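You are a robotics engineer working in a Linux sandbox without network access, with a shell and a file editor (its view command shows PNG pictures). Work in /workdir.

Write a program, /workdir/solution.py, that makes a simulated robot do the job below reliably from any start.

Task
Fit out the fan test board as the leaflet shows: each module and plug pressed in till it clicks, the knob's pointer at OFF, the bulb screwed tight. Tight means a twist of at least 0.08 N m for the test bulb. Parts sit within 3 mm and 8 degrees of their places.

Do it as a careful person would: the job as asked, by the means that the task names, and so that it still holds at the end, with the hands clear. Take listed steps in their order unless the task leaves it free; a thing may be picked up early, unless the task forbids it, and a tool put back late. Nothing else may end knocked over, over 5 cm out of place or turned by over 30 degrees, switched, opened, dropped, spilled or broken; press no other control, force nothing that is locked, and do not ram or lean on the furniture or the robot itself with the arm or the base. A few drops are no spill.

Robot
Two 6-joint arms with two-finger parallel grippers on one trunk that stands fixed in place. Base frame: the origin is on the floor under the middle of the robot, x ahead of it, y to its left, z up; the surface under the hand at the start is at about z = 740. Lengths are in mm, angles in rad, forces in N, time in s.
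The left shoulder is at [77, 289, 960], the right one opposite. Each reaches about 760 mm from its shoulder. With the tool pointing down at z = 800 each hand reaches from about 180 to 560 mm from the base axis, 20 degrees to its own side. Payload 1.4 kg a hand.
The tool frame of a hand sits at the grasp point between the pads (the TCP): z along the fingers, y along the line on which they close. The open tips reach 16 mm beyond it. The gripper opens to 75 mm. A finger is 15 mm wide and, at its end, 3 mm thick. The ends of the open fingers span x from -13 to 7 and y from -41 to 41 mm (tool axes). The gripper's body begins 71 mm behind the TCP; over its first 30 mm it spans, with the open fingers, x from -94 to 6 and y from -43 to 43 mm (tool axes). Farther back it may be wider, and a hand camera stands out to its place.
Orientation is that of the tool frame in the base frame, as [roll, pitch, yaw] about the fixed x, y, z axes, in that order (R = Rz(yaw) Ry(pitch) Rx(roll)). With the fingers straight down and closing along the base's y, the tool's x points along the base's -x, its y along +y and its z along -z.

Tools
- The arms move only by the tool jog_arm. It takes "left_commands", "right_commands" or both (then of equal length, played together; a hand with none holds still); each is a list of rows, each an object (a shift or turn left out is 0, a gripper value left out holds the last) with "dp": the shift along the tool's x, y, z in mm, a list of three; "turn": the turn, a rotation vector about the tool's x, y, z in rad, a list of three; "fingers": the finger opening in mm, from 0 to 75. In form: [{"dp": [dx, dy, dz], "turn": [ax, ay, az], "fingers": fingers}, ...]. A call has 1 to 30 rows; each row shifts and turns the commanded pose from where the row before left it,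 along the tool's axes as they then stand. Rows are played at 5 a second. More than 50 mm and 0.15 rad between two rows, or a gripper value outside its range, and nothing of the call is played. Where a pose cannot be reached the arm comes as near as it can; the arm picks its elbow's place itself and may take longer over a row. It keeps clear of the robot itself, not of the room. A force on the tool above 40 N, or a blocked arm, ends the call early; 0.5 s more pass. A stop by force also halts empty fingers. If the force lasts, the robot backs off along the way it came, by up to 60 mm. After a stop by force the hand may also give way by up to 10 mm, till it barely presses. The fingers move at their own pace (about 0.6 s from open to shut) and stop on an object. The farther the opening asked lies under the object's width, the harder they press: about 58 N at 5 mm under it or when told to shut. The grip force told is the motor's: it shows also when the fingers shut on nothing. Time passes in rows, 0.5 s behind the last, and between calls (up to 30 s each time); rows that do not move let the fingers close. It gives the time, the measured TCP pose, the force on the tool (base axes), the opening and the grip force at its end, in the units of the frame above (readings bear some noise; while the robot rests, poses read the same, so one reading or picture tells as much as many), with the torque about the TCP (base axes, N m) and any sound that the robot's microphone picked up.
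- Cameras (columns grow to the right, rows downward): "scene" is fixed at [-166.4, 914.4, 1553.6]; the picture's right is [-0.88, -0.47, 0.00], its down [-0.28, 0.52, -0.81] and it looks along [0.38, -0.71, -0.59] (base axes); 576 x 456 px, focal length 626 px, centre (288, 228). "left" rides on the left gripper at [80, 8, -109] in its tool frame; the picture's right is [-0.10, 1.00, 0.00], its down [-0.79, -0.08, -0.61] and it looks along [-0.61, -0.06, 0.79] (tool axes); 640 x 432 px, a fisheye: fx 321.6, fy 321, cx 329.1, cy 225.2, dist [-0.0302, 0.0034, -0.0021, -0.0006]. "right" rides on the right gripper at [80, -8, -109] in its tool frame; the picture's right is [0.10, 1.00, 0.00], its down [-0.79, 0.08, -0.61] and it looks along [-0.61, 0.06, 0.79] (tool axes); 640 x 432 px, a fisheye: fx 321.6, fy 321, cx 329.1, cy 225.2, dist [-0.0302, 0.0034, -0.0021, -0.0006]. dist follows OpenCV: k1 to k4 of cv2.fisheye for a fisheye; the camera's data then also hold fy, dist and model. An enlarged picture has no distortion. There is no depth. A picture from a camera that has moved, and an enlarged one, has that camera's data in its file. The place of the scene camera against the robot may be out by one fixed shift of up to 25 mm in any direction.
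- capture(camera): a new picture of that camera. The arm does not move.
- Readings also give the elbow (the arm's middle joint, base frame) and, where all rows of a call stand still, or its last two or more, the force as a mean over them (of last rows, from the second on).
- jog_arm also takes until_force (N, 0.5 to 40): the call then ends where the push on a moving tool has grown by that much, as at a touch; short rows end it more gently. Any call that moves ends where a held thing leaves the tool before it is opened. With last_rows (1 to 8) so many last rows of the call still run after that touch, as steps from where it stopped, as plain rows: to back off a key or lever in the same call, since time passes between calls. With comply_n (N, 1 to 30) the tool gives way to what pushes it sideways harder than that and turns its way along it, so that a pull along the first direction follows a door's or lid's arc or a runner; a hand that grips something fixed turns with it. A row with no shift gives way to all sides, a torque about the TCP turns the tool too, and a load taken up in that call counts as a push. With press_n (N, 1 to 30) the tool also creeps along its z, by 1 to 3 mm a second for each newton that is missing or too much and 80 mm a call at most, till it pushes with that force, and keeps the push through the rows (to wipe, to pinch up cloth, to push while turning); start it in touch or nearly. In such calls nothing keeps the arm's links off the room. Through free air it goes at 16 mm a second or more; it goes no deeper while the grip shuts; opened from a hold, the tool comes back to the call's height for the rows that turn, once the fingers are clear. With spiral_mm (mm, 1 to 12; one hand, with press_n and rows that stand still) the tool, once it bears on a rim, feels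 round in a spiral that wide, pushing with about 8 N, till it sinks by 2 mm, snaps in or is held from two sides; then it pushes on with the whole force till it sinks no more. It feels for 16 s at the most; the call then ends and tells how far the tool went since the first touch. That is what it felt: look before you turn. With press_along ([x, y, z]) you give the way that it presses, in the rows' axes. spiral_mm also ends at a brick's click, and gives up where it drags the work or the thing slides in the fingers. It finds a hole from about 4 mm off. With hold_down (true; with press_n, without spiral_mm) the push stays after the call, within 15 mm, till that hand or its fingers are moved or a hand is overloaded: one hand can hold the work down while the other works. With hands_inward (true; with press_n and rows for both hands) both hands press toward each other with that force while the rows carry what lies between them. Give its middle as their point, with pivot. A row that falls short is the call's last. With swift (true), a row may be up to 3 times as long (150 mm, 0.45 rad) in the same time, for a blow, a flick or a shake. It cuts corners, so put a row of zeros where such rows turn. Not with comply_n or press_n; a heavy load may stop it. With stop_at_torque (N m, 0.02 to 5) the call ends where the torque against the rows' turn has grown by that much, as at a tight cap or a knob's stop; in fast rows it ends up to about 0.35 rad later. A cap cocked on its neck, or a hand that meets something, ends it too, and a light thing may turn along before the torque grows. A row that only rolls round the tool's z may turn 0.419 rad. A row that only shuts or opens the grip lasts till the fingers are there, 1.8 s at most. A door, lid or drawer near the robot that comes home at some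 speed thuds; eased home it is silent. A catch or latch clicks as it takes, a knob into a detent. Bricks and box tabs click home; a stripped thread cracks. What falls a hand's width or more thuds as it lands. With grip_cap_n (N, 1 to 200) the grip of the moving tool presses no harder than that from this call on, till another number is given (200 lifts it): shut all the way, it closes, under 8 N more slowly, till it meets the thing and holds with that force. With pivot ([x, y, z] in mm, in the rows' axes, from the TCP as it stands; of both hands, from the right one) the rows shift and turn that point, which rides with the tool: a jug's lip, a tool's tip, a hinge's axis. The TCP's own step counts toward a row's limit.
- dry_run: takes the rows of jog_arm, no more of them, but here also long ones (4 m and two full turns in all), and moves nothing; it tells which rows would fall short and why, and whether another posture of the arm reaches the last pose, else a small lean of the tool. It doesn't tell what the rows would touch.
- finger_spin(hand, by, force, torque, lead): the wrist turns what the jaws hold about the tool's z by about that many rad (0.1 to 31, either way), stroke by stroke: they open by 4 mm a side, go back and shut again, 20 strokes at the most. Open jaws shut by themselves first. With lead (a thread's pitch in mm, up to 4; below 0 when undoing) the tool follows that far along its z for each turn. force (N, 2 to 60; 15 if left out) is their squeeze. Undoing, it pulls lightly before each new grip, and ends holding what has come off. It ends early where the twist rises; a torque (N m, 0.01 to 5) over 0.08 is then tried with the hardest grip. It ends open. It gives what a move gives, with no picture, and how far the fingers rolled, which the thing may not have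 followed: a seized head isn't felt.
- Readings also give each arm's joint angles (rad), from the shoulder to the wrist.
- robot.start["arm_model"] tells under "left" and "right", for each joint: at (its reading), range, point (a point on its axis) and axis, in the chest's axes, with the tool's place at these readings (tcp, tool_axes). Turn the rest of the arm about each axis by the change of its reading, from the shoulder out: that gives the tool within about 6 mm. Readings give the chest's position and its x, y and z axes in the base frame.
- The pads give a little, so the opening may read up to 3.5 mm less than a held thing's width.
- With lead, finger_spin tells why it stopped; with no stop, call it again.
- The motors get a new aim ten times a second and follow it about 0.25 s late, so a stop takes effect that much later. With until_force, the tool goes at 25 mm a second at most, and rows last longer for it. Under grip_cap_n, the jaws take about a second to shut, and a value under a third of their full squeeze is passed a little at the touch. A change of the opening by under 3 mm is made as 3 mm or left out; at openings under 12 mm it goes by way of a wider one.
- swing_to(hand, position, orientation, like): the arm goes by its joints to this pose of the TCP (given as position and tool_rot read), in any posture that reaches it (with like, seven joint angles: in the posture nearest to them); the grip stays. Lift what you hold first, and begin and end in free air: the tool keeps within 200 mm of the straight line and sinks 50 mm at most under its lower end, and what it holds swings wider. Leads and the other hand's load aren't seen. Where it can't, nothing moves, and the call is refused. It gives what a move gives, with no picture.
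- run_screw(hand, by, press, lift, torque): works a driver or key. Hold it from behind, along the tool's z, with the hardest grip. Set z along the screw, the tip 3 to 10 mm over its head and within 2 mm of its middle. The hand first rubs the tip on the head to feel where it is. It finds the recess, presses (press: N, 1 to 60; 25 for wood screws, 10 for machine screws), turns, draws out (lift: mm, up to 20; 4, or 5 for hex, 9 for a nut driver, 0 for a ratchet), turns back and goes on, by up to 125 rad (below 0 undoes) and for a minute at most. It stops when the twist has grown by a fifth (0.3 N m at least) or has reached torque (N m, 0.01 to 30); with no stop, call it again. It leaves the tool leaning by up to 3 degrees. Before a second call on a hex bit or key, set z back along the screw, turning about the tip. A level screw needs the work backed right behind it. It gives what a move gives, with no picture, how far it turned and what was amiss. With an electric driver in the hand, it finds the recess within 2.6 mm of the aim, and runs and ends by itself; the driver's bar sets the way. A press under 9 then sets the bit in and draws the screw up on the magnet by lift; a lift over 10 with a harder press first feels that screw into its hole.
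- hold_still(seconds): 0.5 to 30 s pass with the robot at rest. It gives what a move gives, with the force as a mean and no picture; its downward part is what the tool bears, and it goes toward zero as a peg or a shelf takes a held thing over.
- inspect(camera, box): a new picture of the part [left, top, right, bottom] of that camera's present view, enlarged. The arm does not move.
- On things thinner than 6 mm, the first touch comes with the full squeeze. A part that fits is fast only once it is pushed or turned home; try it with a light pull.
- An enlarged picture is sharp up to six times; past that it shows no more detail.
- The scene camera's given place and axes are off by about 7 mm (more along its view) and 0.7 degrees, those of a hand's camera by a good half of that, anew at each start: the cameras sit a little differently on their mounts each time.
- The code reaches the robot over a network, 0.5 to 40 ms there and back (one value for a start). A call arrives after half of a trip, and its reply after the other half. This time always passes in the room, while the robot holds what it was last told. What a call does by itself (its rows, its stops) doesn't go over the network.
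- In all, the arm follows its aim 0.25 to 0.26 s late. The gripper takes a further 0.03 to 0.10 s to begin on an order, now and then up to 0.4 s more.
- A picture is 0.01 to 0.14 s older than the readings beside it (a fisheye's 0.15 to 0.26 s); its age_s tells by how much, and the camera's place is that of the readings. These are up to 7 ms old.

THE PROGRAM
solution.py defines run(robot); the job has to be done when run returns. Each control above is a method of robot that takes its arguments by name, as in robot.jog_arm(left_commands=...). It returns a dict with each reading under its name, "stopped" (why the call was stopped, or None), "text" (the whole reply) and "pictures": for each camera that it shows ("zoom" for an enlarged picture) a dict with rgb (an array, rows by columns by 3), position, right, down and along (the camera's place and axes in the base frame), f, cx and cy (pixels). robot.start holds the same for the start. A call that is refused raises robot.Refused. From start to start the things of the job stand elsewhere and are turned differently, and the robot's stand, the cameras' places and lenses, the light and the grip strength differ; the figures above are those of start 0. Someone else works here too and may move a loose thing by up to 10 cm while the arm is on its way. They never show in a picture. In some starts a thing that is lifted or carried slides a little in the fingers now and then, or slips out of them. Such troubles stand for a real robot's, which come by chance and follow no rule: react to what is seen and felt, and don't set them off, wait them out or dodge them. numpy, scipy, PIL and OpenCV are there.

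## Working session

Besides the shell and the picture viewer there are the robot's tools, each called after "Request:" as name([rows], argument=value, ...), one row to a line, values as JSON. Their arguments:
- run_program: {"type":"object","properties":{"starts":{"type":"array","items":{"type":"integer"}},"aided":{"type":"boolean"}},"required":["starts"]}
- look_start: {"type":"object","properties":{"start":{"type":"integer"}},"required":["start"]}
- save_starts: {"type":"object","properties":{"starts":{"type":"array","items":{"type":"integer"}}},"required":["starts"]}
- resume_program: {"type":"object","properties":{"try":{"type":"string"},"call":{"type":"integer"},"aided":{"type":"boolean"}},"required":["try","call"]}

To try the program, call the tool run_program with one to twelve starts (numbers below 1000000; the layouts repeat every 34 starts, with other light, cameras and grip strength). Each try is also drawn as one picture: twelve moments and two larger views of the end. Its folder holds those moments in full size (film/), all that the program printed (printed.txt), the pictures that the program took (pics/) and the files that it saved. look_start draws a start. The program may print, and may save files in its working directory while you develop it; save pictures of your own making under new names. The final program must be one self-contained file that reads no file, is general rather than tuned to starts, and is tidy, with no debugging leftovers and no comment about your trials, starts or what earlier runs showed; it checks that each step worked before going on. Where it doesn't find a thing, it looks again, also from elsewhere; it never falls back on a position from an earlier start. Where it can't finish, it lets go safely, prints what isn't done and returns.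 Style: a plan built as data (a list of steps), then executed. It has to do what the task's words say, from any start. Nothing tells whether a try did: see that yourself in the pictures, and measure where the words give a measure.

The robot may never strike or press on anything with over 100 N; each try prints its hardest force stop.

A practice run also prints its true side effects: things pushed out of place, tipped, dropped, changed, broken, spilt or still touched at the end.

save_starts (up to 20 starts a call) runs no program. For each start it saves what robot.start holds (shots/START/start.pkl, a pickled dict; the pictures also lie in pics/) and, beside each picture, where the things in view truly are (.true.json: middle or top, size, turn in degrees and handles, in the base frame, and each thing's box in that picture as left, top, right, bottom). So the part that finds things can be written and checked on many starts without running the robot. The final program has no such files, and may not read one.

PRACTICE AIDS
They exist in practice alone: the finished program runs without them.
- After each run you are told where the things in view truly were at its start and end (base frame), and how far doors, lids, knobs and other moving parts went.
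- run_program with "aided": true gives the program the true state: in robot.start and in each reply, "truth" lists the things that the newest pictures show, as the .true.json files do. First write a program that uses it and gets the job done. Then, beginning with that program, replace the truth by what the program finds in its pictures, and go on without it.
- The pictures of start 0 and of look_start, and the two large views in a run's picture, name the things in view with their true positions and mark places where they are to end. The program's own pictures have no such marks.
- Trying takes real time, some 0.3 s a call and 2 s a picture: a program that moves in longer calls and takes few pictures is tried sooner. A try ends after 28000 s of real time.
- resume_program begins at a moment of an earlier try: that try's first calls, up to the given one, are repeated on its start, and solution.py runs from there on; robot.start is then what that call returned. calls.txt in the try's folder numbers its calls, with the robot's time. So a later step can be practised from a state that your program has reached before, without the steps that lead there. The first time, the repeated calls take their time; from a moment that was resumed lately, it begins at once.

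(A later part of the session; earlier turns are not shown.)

```bash
cd /workdir && cat dev/n1.py dev/t_log.py dev/t_survey.py dev/t_x5.py dev/fake.py dev/g1.py dev/d3.py dev/lib.py
```

```text
from dev.g4 import *
@cache
def surface(shape):
    """Points spread over a shape, with their normals."""
    points, normals = [], []
    for hull in shape.hulls:
        near = grid(*[np.arange(a + 0.4, b, 2.6) for a, b in zip(shape.low, shape.high)])
        near = np.vstack([near, shape.corners])
        depth = near @ hull[:, :3].T - hull[:, 3]
        face, depth = hull[depth.argmax(1), :3], depth.max(1)
        on = near - face * depth[:, None]
        keep = (depth > -2.4) & (depth < 0.3) & (shape.distance(on) > -0.15)
        points.append(on[keep]), normals.append(face[keep])
    points, normals = np.vstack(points), np.vstack(normals)
    index = np.unique(np.c_[points / 2.4, normals].round(), axis=0, return_index=True)[1]
    return np.float32(points[index]), np.float32(normals[index])

def pinch(part, tools):
    points, normals = surface(part.shape)
    back = np.float32(inv(tools) @ part.pose)
    x, y, z = (back[:, k, :3] @ points.T + back[:, k, 3:] for k in range(3))
    facing = back[:, 1, :3] @ normals.T
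    inside = np.minimum(np.minimum(16 - z, 6.5 - x), (x + 6.5 + 0.93 * (16 - z)) * 0.73)
    ends, depths, places = [], [], []
    for s in (1, -1):
        end = np.where(inside > -1.5, s * y, -99).max(1)
        firm = np.minimum(np.minimum(np.minimum(inside, z + 18), 4.5), np.minimum(40 * (s * facing - 0.84), 2 * (s * y - end[:, None]) + 7))
        w = np.maximum(firm - firm.max(1, keepdims=True) + 1, 0)
        ends.append(end), depths.append(firm.max(1)), places.append(np.c_[(w * x).sum(1), (w * z).sum(1)] / w.sum(1)[:, None])
    width = ends[0] + ends[1]
    hold = np.minimum(np.minimum(*depths), 9 - 18 * norm(places[0] - places[1]) / np.maximum(width, 8))
    return (ends[0] - ends[1]) / 2, width, hold

def evolve(rng, score, seeds, spread, rounds=6, keep=60, brood=12):
    merits = score(seeds)
    for k in range(rounds):
        best = np.argsort(-merits)[:keep]
        young = np.repeat(seeds[best], brood, 0)
        young = young + rng.normal(size=young.shape) * spread * 0.75 ** k
        seeds, merits = np.vstack([seeds[best], young]), np.r_[merits[best], score(young)]
    return seeds[merits.argmax()], merits.max()

def fetch_grip(cell, arm, part, things, detail=False):
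    def poses(x):
        return frame(rz(x[:, 3]) @ ry(-x[:, 4]) @ DOWN @ rz(x[:, 5]), part.middle + x[:, :3]) @ shift(z=-12)
    def score(x, full=False):
        tools, merit = poses(x), np.full(len(x), -np.inf)
        ok = np.flatnonzero(np.isfinite(arm.model.joints(tools)).all(1))
        aside, width, hold = pinch(part, tools[ok])
        tools = tools[ok] @ shift(y=np.clip(aside, -40, 40))
        q, above = arm.model.joints(np.array([tools, shift(z=40) @ tools]))
        spare = np.minimum(np.minimum(q, above) - JOINT_LOW, JOINT_HIGH - np.maximum(q, above)).min(1)
        good = (spare > 0) & (hold > -8)
        ok, q, tools, width, hold, spare = (a[good] for a in (ok, q, tools, width, hold, spare))
        if not len(ok): return merit
        centres, radii = arm_balls(arm.model, q, width + 5)
        fingers = clearance(centres[:, radii == 0], 0, things, 8)
        body = clearance(centres[:, radii > 0], radii[radii > 0], things + [part], 12)
        margins = np.c_[hold - 2, fingers, 0.6 * (body - 1), 60 * spare, (72 - width) / 2]
        merit[ok] = -np.log(np.exp(-1.5 * margins).sum(1)) / 1.5
        return (tools[0], width[0], margins[0]) if full else merit
    n = 9000
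    seeds = np.c_[apply(part.pose, surface(part.shape)[0][cell.rng.integers(len(surface(part.shape)[0]), size=n)]) - part.middle,
                  cell.rng.uniform([-np.pi, 0, -np.pi], [np.pi, 1.25, np.pi], (n, 3))]
    bearing = heading(part.middle - [60, 300 * arm.side, 0])
    seeds[:, 3] = bearing + cell.rng.normal(0, 0.8, n); seeds[:, 5] = cell.rng.normal(0, 1.0, n)
    x, merit = evolve(cell.rng, score, seeds, np.array([4, 4, 3, .15, .1, .15]), 8)
    return (merit, *score(x[None], True)) if np.isfinite(merit) else (merit, None, None, None)
def tell(r):
    if r[1] is None: return '-'
    return '%.1f %s roll %.0f w%.0f %s'%(r[0],desc(r[1]),np.degrees(np.arcsin(r[1][2,1])),r[2],r[3].round(1))
if __name__=='__main__':
  for k in [int(a) for a in sys.argv[1:]]:
    c=cell_for(k);print('==',k,c.board[:2,3].round());hard=[];done=[];P0=[p.pose for p in c.parts]
    for s in PLAN:
        part=[p for p in c.parts if p.kind==s.kind and p not in done][0]
        tools,widths,costs=grasps(part.kind);widths=np.where(np.isfinite(costs),widths,np.inf)
        if not sum(np.isfinite(grip_costs(c,a,part,part.pose@tools,widths,45,False)).sum() for a in c.arms):
            t=time.time();late=max((fetch_grip(c,a,part,[t for t in c.fixed+c.parts if t is not part]) for a in c.arms),key=lambda r:r[0])
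            print(' ',part.kind[:11],apply(inv(c.board),part.middle)[:2].round(),tell(late),'%.1fs'%(time.time()-t))
            if late[0]<1.2: print('       bare:',tell(max((fetch_grip(c,a,part,c.fixed) for a in c.arms),key=lambda r:r[0])))
        part.pose=c.board@shift(s.x,s.y,s.z);done.append(part)


import pickle,time,os
np.set_printoptions(precision=2,suppress=True,linewidth=170)
LOG={'shots':[],'calls':[],'notes':[]}
def show6(T): return np.r_[T[:3,3],np.degrees(turn_of(T[:3,:3]))]
def deg6(x): return np.r_[x[:3],np.degrees(x[3:])]
_shoot=Arm.shoot;_note=Arm.note;TAG=[''];NOW=[0]
def trace(*a): print('%4.0f'%NOW[0],*a,flush=True)
def desc(T):
    z=T[:3,2];return '%d@%d%s'%(np.degrees(np.arccos(min(1,-z[2]))),np.degrees(heading(z)) if z[2]>-.999 else np.degrees(heading(-T[:3,0])),'h' if T[2,0]>.05 else '')
def shoot(arm,pts):
    v=_shoot(arm,pts);LOG['shots'].append(dict(hand=arm.hand,q=arm.q,gap=arm.gap,tag=TAG[0],f=v.f,cx=v.middle[0]+.5,cy=v.middle[1]+.5,time=NOW[0],call=len(LOG['calls']),view=v,
        parts=[(t.kind,t.pose) for t in CELL[0].parts] if CELL else [],part=CELL[0].parts.index(arm.part) if arm.part else None));return v
CELL=[]
def note(arm,reply,idle=False):
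    _note(arm,reply,idle);NOW[0]=reply['time_s']
    LOG['calls'].append(dict(hand=arm.hand,tag=TAG[0],cmd=arm.command,q=arm.q,reply={k:v for k,v in reply.items() if k not in('pictures','truth')}))
Arm.shoot=shoot;Arm.note=note
def cached(robot):
    import glob
    for f in glob.glob('/workdir/tmp/found*.pkl'):
        k=f.split('found')[1][:-4]
        if os.getcwd().endswith('start'+k): break
    b,R,F,E,A=pickle.load(open(f,'rb'));c=Cell(robot);c.board=b;CELL.append(c)
    for a in c.arms:a.model=Calibration(a.side,E[a.hand])
    c.fixed=furniture(b)+[Thing(n,p,RACKS[n][1]) for n,p in R];c.parts=[Thing(n,p) for n,p in F];LOG['errors']=E;LOG['board']=b
    return c
def run(robot):
    try: main(robot)
    finally:
        for s in LOG['shots']: s['camera']=s.pop('view').camera
        pickle.dump(LOG,open('log.pkl','wb'));print('cpu',time.process_time())
import pickle,time
LOG={'shots':[],'moves':[]}
_shoot=Arm.shoot;_follow=Arm.follow;TAG=['']
def shoot(arm,pts):
    s=_shoot(arm,pts);LOG['shots'].append(dict(hand=s.hand,q=s.q,play=s.play,gap=s.gap,tag=TAG[0],f=s.picture['f'],cx=s.picture['cx'],cy=s.picture['cy']));return s
def follow(arm,path,speed,fingers=None):
    _follow(arm,path,speed,fingers);LOG['moves'].append((arm.hand,path[0],path[-2],path[-1],arm.q,speed))
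Arm.shoot=shoot;Arm.follow=follow

def ortho(view, low, high, z, step):
    X, Y = np.meshgrid(np.arange(low[0], high[0], step), np.arange(low[1], high[1], step), indexing="ij")
    uv = view.pixels(np.stack([X, Y, np.full_like(X, z)], -1)).astype(np.float32)
    return cv2.remap(view.rgb, uv, None, cv2.INTER_LINEAR)

def find_board(view):
    low, step = np.array([250, -350]), 2.5
    top = ortho(view, low, (850, 400), PLATE, step).min(2).astype(np.float32)
    best = (-1, None)
    for yaw, scale in grid(np.radians(np.arange(-114, -65, 4)), [0.92, 1, 1.08]):
        template = np.zeros((96, 144), np.float32)
        for outline, value in [(PLATE_OUTLINE, 1)] + [(rect(w - 3.6, 40.4, x, y), 0) for x, y, w in WINDOWS]:
            uv = (outline @ rz(yaw)[:2, :2].T * scale / step + [48, 72])[:, ::-1]
            cv2.fillConvexPoly(template, (uv * 8).round().astype(np.int32), value, shift=3)
        match = cv2.matchTemplate(top, template - cv2.GaussianBlur(template, (0, 0), 8), cv2.TM_CCORR)
        _, value, _, (u, v) = cv2.minMaxLoc(match)
        if value > best[0]:
            best = value, frame(rz(yaw), [*(low + step * np.array([v + 48, u + 72])), PLATE])
    return best[1]

def fit_board(view, guess, reach):
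    fits = [fit_shape([view], BOARD, guess @ shift(*d), stiffness(25, 5), 12) for d in grid([-reach, 0, reach], [-reach, 0, reach])]
    return fit_shape([view], BOARD, max(fits, key=lambda f: f.score).pose, stiffness(25, 5), 2, most=600)

def prepare(robot,count=9):
    cell=Cell(robot);left,right=cell.arms
    cell.fixed=[furniture(np.eye(4))[0],Thing('x',np.eye(4),block((150,900),(-900,900),(700,860))),Thing('x',np.eye(4),block((620,900),(-900,900),(700,1050)))]
    cell.park(right);TAG[0]='first'
    cell.travel(left,left.reach(pointing([380, 110, 1020], -0.25, 0.45)), 0)
    v=left.view(left.shoot(grid([330,720],[-220,280],[PLATE])))
    f=fit_board(v,find_board(v),8);board=frame(rz(heading(f.pose[:3,0])),[*f.pose[:2,3],PLATE]);print('board',f.score,board[:3,3].round())
    def setup(pad):
        cell.fixed=furniture(board)+[Thing('x',np.eye(4),block((150,900),(-900,900),(700,820+pad)))]
        for t in cell.fixed[2:5]:t.pad+=pad
    setup(25)
    sightings=[];TAG[0]='cal'
    for arm in cell.arms:
        guess=f.pose if arm is left else board
        cands=np.vstack([cell.outlooks(arm,apply(board,[-X*arm.side,0,0]),[270,340]) for X in (0,70)])
        cands=cands[arm.model.tool(cands)[:,2,2]<-.7]
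        w=np.array([2,1.5,1,1.3,1.5,.8]);chosen=[np.argmin(abs(cands-cands.mean(0))@w)]
        while len(chosen)<count: chosen.append(np.argmax(cdist(cands*w,cands[chosen]*w).min(1)))
        todo=[cands[k] for k in chosen]
        while todo:
            cell.travel(arm,todo.pop(int(np.argmin([abs(c-arm.q).max() for c in todo]))),0)
            s=arm.shoot(apply(board,at(PLATE_OUTLINE*1.05,0)));v=arm.view(s);g=fit_board(v,guess,18)
            if g.score>.55: sightings.append(Sighting(arm.hand,s.q,s.play,inv(v.camera)@g.pose,g.information));guess=g.pose
            else: print('poor',arm.hand,g.score,g.shown)
        if arm is left: cell.park(arm)
    models,board=calibrate(sightings,board)
    for arm in cell.arms: arm.model=models[arm.hand]
    R=np.array([twist_of(inv(board)@models[s.hand].tool(s.q,s.play)@models[s.hand].mount@s.seen) for s in sightings])
    print(len(sightings),'rms',R.std(0)[:3].round(2),np.degrees(R.std(0)[3:]).round(2),board[:3,3].round(1),np.degrees(heading(board[:3,0])).round(1))
    LOG['errors']={h:models[h].errors for h in models};LOG['board']=board;setup(0);cell.board=board
    return cell

def survey(cell):
    x0,y0=cell.board[:2,3];TAG[0]='survey'
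    for arm,ys in ((cell.arms[1],(-30,-220,-410)),(cell.arms[0],(-70,130,320))):
        for x,y in [(x,y) for k,y in enumerate(ys) for x in (-165,10,190)[::1-2*(k%2)]]:
            t=np.array([x0+x,y0+y,TABLE+15]);q=cell.outlooks(arm,t,[320,370])
            if not len(q): print('no view',arm.hand,x,y);continue
            eye=(arm.model.tool(q)@arm.model.mount)[:,:3,3]
            cell.travel(arm,q[np.argmin(norm(eye[:,:2]-t[:2])/200+.3*abs(q-arm.q).max(1))]);arm.shoot(t+at(circle(140),0))
        cell.park(arm)

def run(robot):
    try:
        cell=prepare(robot);survey(cell)
        if 'extra' in globals(): extra(cell)
    finally:
        pickle.dump(LOG,open('log.pkl','wb'));print('cpu',time.process_time())


def stroke(arm,axis,angle,force,drop=0,speed=50):
    T=arm.tool;path=shift(*axis)@frame(rz(np.linspace(0,angle,12)),np.outer(np.linspace(0,-drop,12),UP))@shift(*-axis)@T
    arm.follow(arm.reach(path),speed,force=force)
    return deg6(offset(path[-1],arm.tool))
def where(cell,arm,part,seat,tag):
    view=look(cell,arm,surroundings(part,40));m=register(cell,view);h=min((part.pose-seat.pose)[2,3],8)
    base=shift(z=h)@seat.pose@shift(z=10)
    A=adjoint(shift(z=-10))
    f=max((fit_shape([view],part.shape,base@frame(rx(a)@ry(b))@shift(z=-10),A.T@stiffness((.6,.6,3),(6,6,1))@A,4,but=part) for a,b in grid([-.12,0,.12],[-.12,0,.12])),key=lambda f:f.score)
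    P=inv(seat.pose)@f.pose;trace(tag,'%.2f'%f.score,'foot',P[:3,3].round(2),'tilt',np.degrees(P[:2,2]).round(1))
    part.pose=f.pose;return inv(m)@f.pose,apply(inv(m),seat.pose[:3,3])*[1,1,0]
def bulb(cell,seat):
    part=[p for p in cell.parts if p.kind=='bulb'][0];arm=cell.arms[0]
    tools,widths,costs=grasps('bulb');widths=np.where(np.isfinite(costs),widths,np.inf)
    best=None
    for a in cell.arms:
        d=grip_costs(cell,a,part,seat.pose@tools,widths,seat.depth+22,True)+costs
        sweep=np.max([np.roll(d,k,0) for k in range(6)],0);pk=grip_costs(cell,a,part,part.pose@tools,widths,45,False)
        tot=sweep.min(0)+pk.min(0);j=tot.argmin();trace(a.hand,'sweep',sweep.min(),'tot',tot.min())
        if best is None or tot[j]<best[0]: best=(tot[j],a,pk[:,j].argmin(),sweep[:,j].argmin(),j)
    c,arm,i,k,j=best;goal=seat.pose@frame(rz((k-i)*np.pi/12))
    move=approach(cell,part,lambda p:Move(c,arm,tools[i,j],widths[i,j],goal,True))
    pick(cell,part,move);trace('grip force',arm.reply[arm.hand+'_finger_force'],arm.gap)
    global seat_for
    old=seat_for;start=seat.pose@tools[k,j]
    def seat_for(cell,arm,seat):
        goals=seat.pose@frame(rz(np.arange(72)*np.pi/36));return goals[np.argmin(norm(turn_of((goals@inv(arm.held))[:,:3,:3]@start[:3,:3].T)))]
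    try: goal,aim=enter(cell,arm,seat)
    finally: seat_for=old
    cell.park(cell.other(arm))
    for f in (7,7):
        press(arm,shift(z=-3)@arm.tool@aim,aim,f);trace('down',deg6(offset(goal,arm.tool@aim)),arm.heard)
    arm.send([arm.holding(arm.q)]*2);arm.part=None;arm.heard.clear();arm.grip(30,grip_cap_n=15)
    for n in range(20):
        P,axis=where(cell,arm,part,seat,'gripped');heart=apply(P,[0,0,50.5])
        if norm((heart-axis)[:2])>.8:
            T=shift(*(axis-heart)[:2])@arm.tool
            if norm((heart-axis)[:2])>3: arm.glide(T,30)
            arm.settle(T,mm=(.5,.5,3),degrees=(2.5,2.5,4),tries=4);P,axis=where(cell,arm,part,seat,'centred')
        off=stroke(arm,axis,-1.3,5,.7);r=arm.reply
        trace('stroke',n,off,'grip',r[arm.hand+'_finger_force'],arm.gap,arm.heard)
        where(cell,arm,part,seat,'turned')
        arm.grip(60);stroke(arm,axis,1.3,0,0,90)
        P,axis=where(cell,arm,part,seat,'free');T=shift(*(apply(P,[0,0,50.5])-apply(seat.pose,[0,0,50.5])))@start
        arm.settle(T,mm=(1,1,1.5),degrees=(2,2,5),tries=3)
        arm.grip(30,grip_cap_n=15 if n<8 else 6)
    arm.grip(56,grip_cap_n=200);cell.fitted.append(part);withdraw(cell,arm)
def main(robot):
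    cell=cached(robot)
    for a in cell.arms: a.anchor()
    for n in ((0,11) if os.getcwd().endswith('0') else (3,17,1,14)):
        step=PLAN[n]
        seat=Seat(cell.board@shift(step.x,step.y,step.z),step.depth);trace('=====',n,step.kind)
        if n==11: bulb(cell,seat);continue
        try:
            for hop in range(4):
                part=min((p for p in cell.parts if p.kind==step.kind and p not in cell.fitted),key=lambda p:norm(p.middle-[380,-200,750]))
                move=approach(cell,part,lambda p:next_move(cell,p,seat));pick(cell,part,move)
                if move.seated: insert(cell,move.arm,seat);break
                put_down(cell,move.arm,move.goal)
        except Trouble as e:
            trace('TROUBLE',e)
            for a in cell.arms:
                if a.part:
                    withdraw(cell,a)
                    try: put_down(cell,a,a.source)
                    except Trouble as e: trace('TROUBLE',e);return
            if n<11: return
    for a in cell.arms: cell.park(a)
    trace('done',len(cell.fitted))
from dev.lib import *
class Fake:
    """kinematic stand-in: joints go exactly where told"""
    def __init__(s,k):
        s.start=pickle.load(open(f'shots/{k}/start.pkl','rb'));s.q={h:np.delete(np.array(s.start[h+'_joint angles']),2) for h in SIDES};s.gap={h:75 for h in SIDES};s.t=0
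    def reply(s):
        r={'stopped':None,'text':''}
        for h in SIDES:
            T=chain(SIDES[h],s.q[h])[0];r.update({h+'_joint angles':np.insert(s.q[h],2,0),h+'_position':T[:3,3],h+'_tool_rot':Rotation.from_matrix(T[:3,:3]).as_euler('xyz'),h+'_grip_width':s.gap[h]})
        return r
    def jog_arm(s,**k):
        for h in SIDES:
            for row in k.get(h+'_commands',[]):
                assert norm(np.array(row['dp']))<50 and norm(np.array(row['turn']))<.15
                s.q[h]=angles(SIDES[h],chain(SIDES[h],s.q[h])[0]@twist(np.r_[row['dp'],row['turn']]));s.gap[h]=row.get('fingers',s.gap[h]);s.t+=.2
        s.t+=.55;return s.reply()
    def inspect(s,**k): return {'pictures':{'zoom':s.start['pictures']['scene']}}
from dev.fake import *
def cell_for(k):
    b,R,F,E,A=pickle.load(open(f'/workdir/tmp/found{k}.pkl','rb'));c=Cell(Fake(k));c.board=b
    for a in c.arms:a.model=Calibration(a.side,E[a.hand])
    c.fixed=furniture(b)+[Thing(n,p,RACKS[n][1]) for n,p in R];c.parts=[Thing(n,p) for n,p in F];return c
def desc(T):
    z=T[:3,2];return '%d@%d%s'%(np.degrees(np.arccos(-z[2])),np.degrees(heading(z)) if z[2]>-.999 else np.degrees(heading(-T[:3,0])),'h' if T[2,0]>.05 else '')
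if __name__=='__main__':
  for k in [int(a) for a in sys.argv[1:]]:
    c=cell_for(k);done=[];t=time.time();out=[]
    for s in PLAN:
        seat=Seat(c.board@shift(s.x,s.y,s.z),s.depth);o=s.kind[:9]+':'
        part=min((p for p in c.parts if p.kind==s.kind and p not in done),key=lambda p:next_move(c,p,seat).cost if s.kind in('rocker switch','capacitor') else 0)
        for hop in range(4):
            m=next_move(c,part,seat)
            if np.isinf(m.cost): o+=' FAIL';break
            o+=' %s%.1f[%s>%s]'%(m.arm.hand[0].upper(),m.cost,desc(part.pose@m.grip),desc(m.goal@m.grip));part.pose=m.goal
            if m.seated:break
        part.pose=seat.pose;done.append(part);out.append(o)
    print(k,c.board[:2,3].round(),'%.0fs'%(time.time()-t),' | '.join(out))
from dev.d1 import *
ALL=[k for k in SHAPES]+['rocker switch']*2+['capacitor']
plate=np.c_[grid(np.arange(-120,140,20),[-3,3]),np.zeros(26)]
def sample(v,P):
    ok=v.shows(P);uv=v.pixels(P[ok]).round().astype(int);return v.rgb[uv[:,1],uv[:,0]].astype(float)
def loadw(k,run='011'):
    L,V,C,S=load(k,run);hands=[s.hand for s,t in S if t=='survey'];ch=[s.hand for s,t in S if t=='cal']
    W={h:np.median(np.vstack([sample(v,apply(L['board'],plate)) for v,g in zip(C,ch) if g==h]),0) for h in SIDES}
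    for v,h in zip(V,hands): v.white=np.float32(W[h]/W[h].mean())
    return L,V
def align(k,F,board):
    T=truth(k);R=rz(heading(board[:3,0])+np.pi/2);d=[]
    for t in F:
        c=[t.middle-R@m for n,m,j in T if n==t.kind]
        if c:d.append(min(c,key=norm))
    return frame(R,np.median(d,0)*[1,1,0])
def report(k,F,board,lim=.55):
    out=[];T=truth(k);A=align(k,F,board)
    for t in F:
        c=[(norm(apply(A,m)-t.middle),m,j) for n,m,j in T if n==t.kind]
        if not c:
            if t.merit<lim: out.append('%s %.2f %s'%(t.kind,t.merit,t.middle.round()))
            continue
        d,m,j=min(c,key=lambda x:x[0]);o=LOOKS[t.kind][1]
        dy=(np.degrees(heading((inv(A)@t.pose)[:3,0]))-j['yaw']+180/o)%(360/o)-180/o if o and j['tilt']==0 else 0
        if d>4 or abs(dy)>4 or t.merit<lim: out.append('%s m%.2f d%.1f dy%.0f'%(t.kind,t.merit,d,dy))
    miss=list(ALL)
    for t in F: miss.remove(t.kind)
    return '; '.join(out)+(' MISSING '+str(miss) if miss else '')
if __name__=='__main__':
    for k in (0,1,5,6,7,8,9,10,12,15,18):
        L,V=loadw(k);t=time.time();b=L['board'];R=find_racks(V,b);F=find_parts(V,ALL,b,furniture(b)+R)
        print(k,'%.1fs'%(time.time()-t),report(k,F,b))
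        pickle.dump((b,[(t.kind,t.pose) for t in R],[(t.kind,t.pose) for t in F],L['errors'],align(k,F,b)),open(f'tmp/found{k}.pkl','wb'))
import sys,glob,pickle,json,time,os
sys.path.insert(0,'/workdir'); sys.path.insert(0,'/workdir/dev')
for _f in sorted(glob.glob('/workdir/src/[0-9]*.py')):
    exec(compile(open(_f).read(),_f,'exec'))
from mont import mont
np.set_printoptions(precision=2,suppress=True,linewidth=170)
def campose(p):
    u,_,v=np.linalg.svd(np.c_[p['right'],p['down'],p['along']]);return frame(u@v,p['position'])
def draw(view,items,gamma=0.7,scale=1,crop=None):
    im=(255*(view.rgb[...,::-1]/255.)**gamma).astype(np.uint8)
    if scale!=1: im=cv2.resize(im,None,fx=scale,fy=scale,interpolation=cv2.INTER_CUBIC)
    im=np.ascontiguousarray(im);allp=[]
    for it in items:
        shape,pose=it[:2];col=it[2] if len(it)>2 else (0,0,255)
        idx,_=shape.seen_from(apply(inv(pose),view.camera[:3,3]))
        P=apply(pose,shape.points[idx]);ok=view.shows(P,but=it[3] if len(it)>3 else None)
        uv=(view.pixels(P)+.5)*scale-.5;allp.append(uv)
        for (u,v),o in zip(uv,ok):
            if o: cv2.circle(im,(int(round(u*8)),int(round(v*8))),6,col,-1,cv2.LINE_AA,3)
    if crop:
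        uv=np.vstack(allp);c=(uv.min(0)+uv.max(0))/2;r=(uv.max(0)-uv.min(0)).max()*.6
        M=np.array([[crop/2/r,0,crop/2-c[0]*crop/2/r],[0,crop/2/r,crop/2-c[1]*crop/2/r]])
        im=cv2.warpAffine(im,M,(crop,crop),flags=cv2.INTER_AREA)
    return im
def show6(T): return np.r_[T[:3,3],np.degrees(turn_of(T[:3,:3]))]
def load_shots(run):
    L=pickle.load(open(run+'/log.pkl','rb'));files=sorted(glob.glob(run+'/pics/*_zoom.png'),key=lambda f:int(f.split('/')[-1].split('_')[0]))
    out=[]
    for m,f in zip(L['shots'],files):
        j=json.load(open(f[:-3]+'json'));j['rgb']=np.ascontiguousarray(cv2.imread(f)[...,::-1]);j.update(f=m['f'],cx=m['cx'],cy=m['cy'])
        out.append((Shot(j,m['hand'],m['q'],m['play'],m['gap']),m['tag']))
    return L,out
def mkview(models,s,covers=()):
    T=models[s.hand].tool(s.q)
    v=View(s.picture,T@models[s.hand].mount,finger_covers(T,s.gap,1.0),(1,1,1));v.covers=list(covers);return v
Shot=namedtuple("Shot","picture hand q play gap")
```

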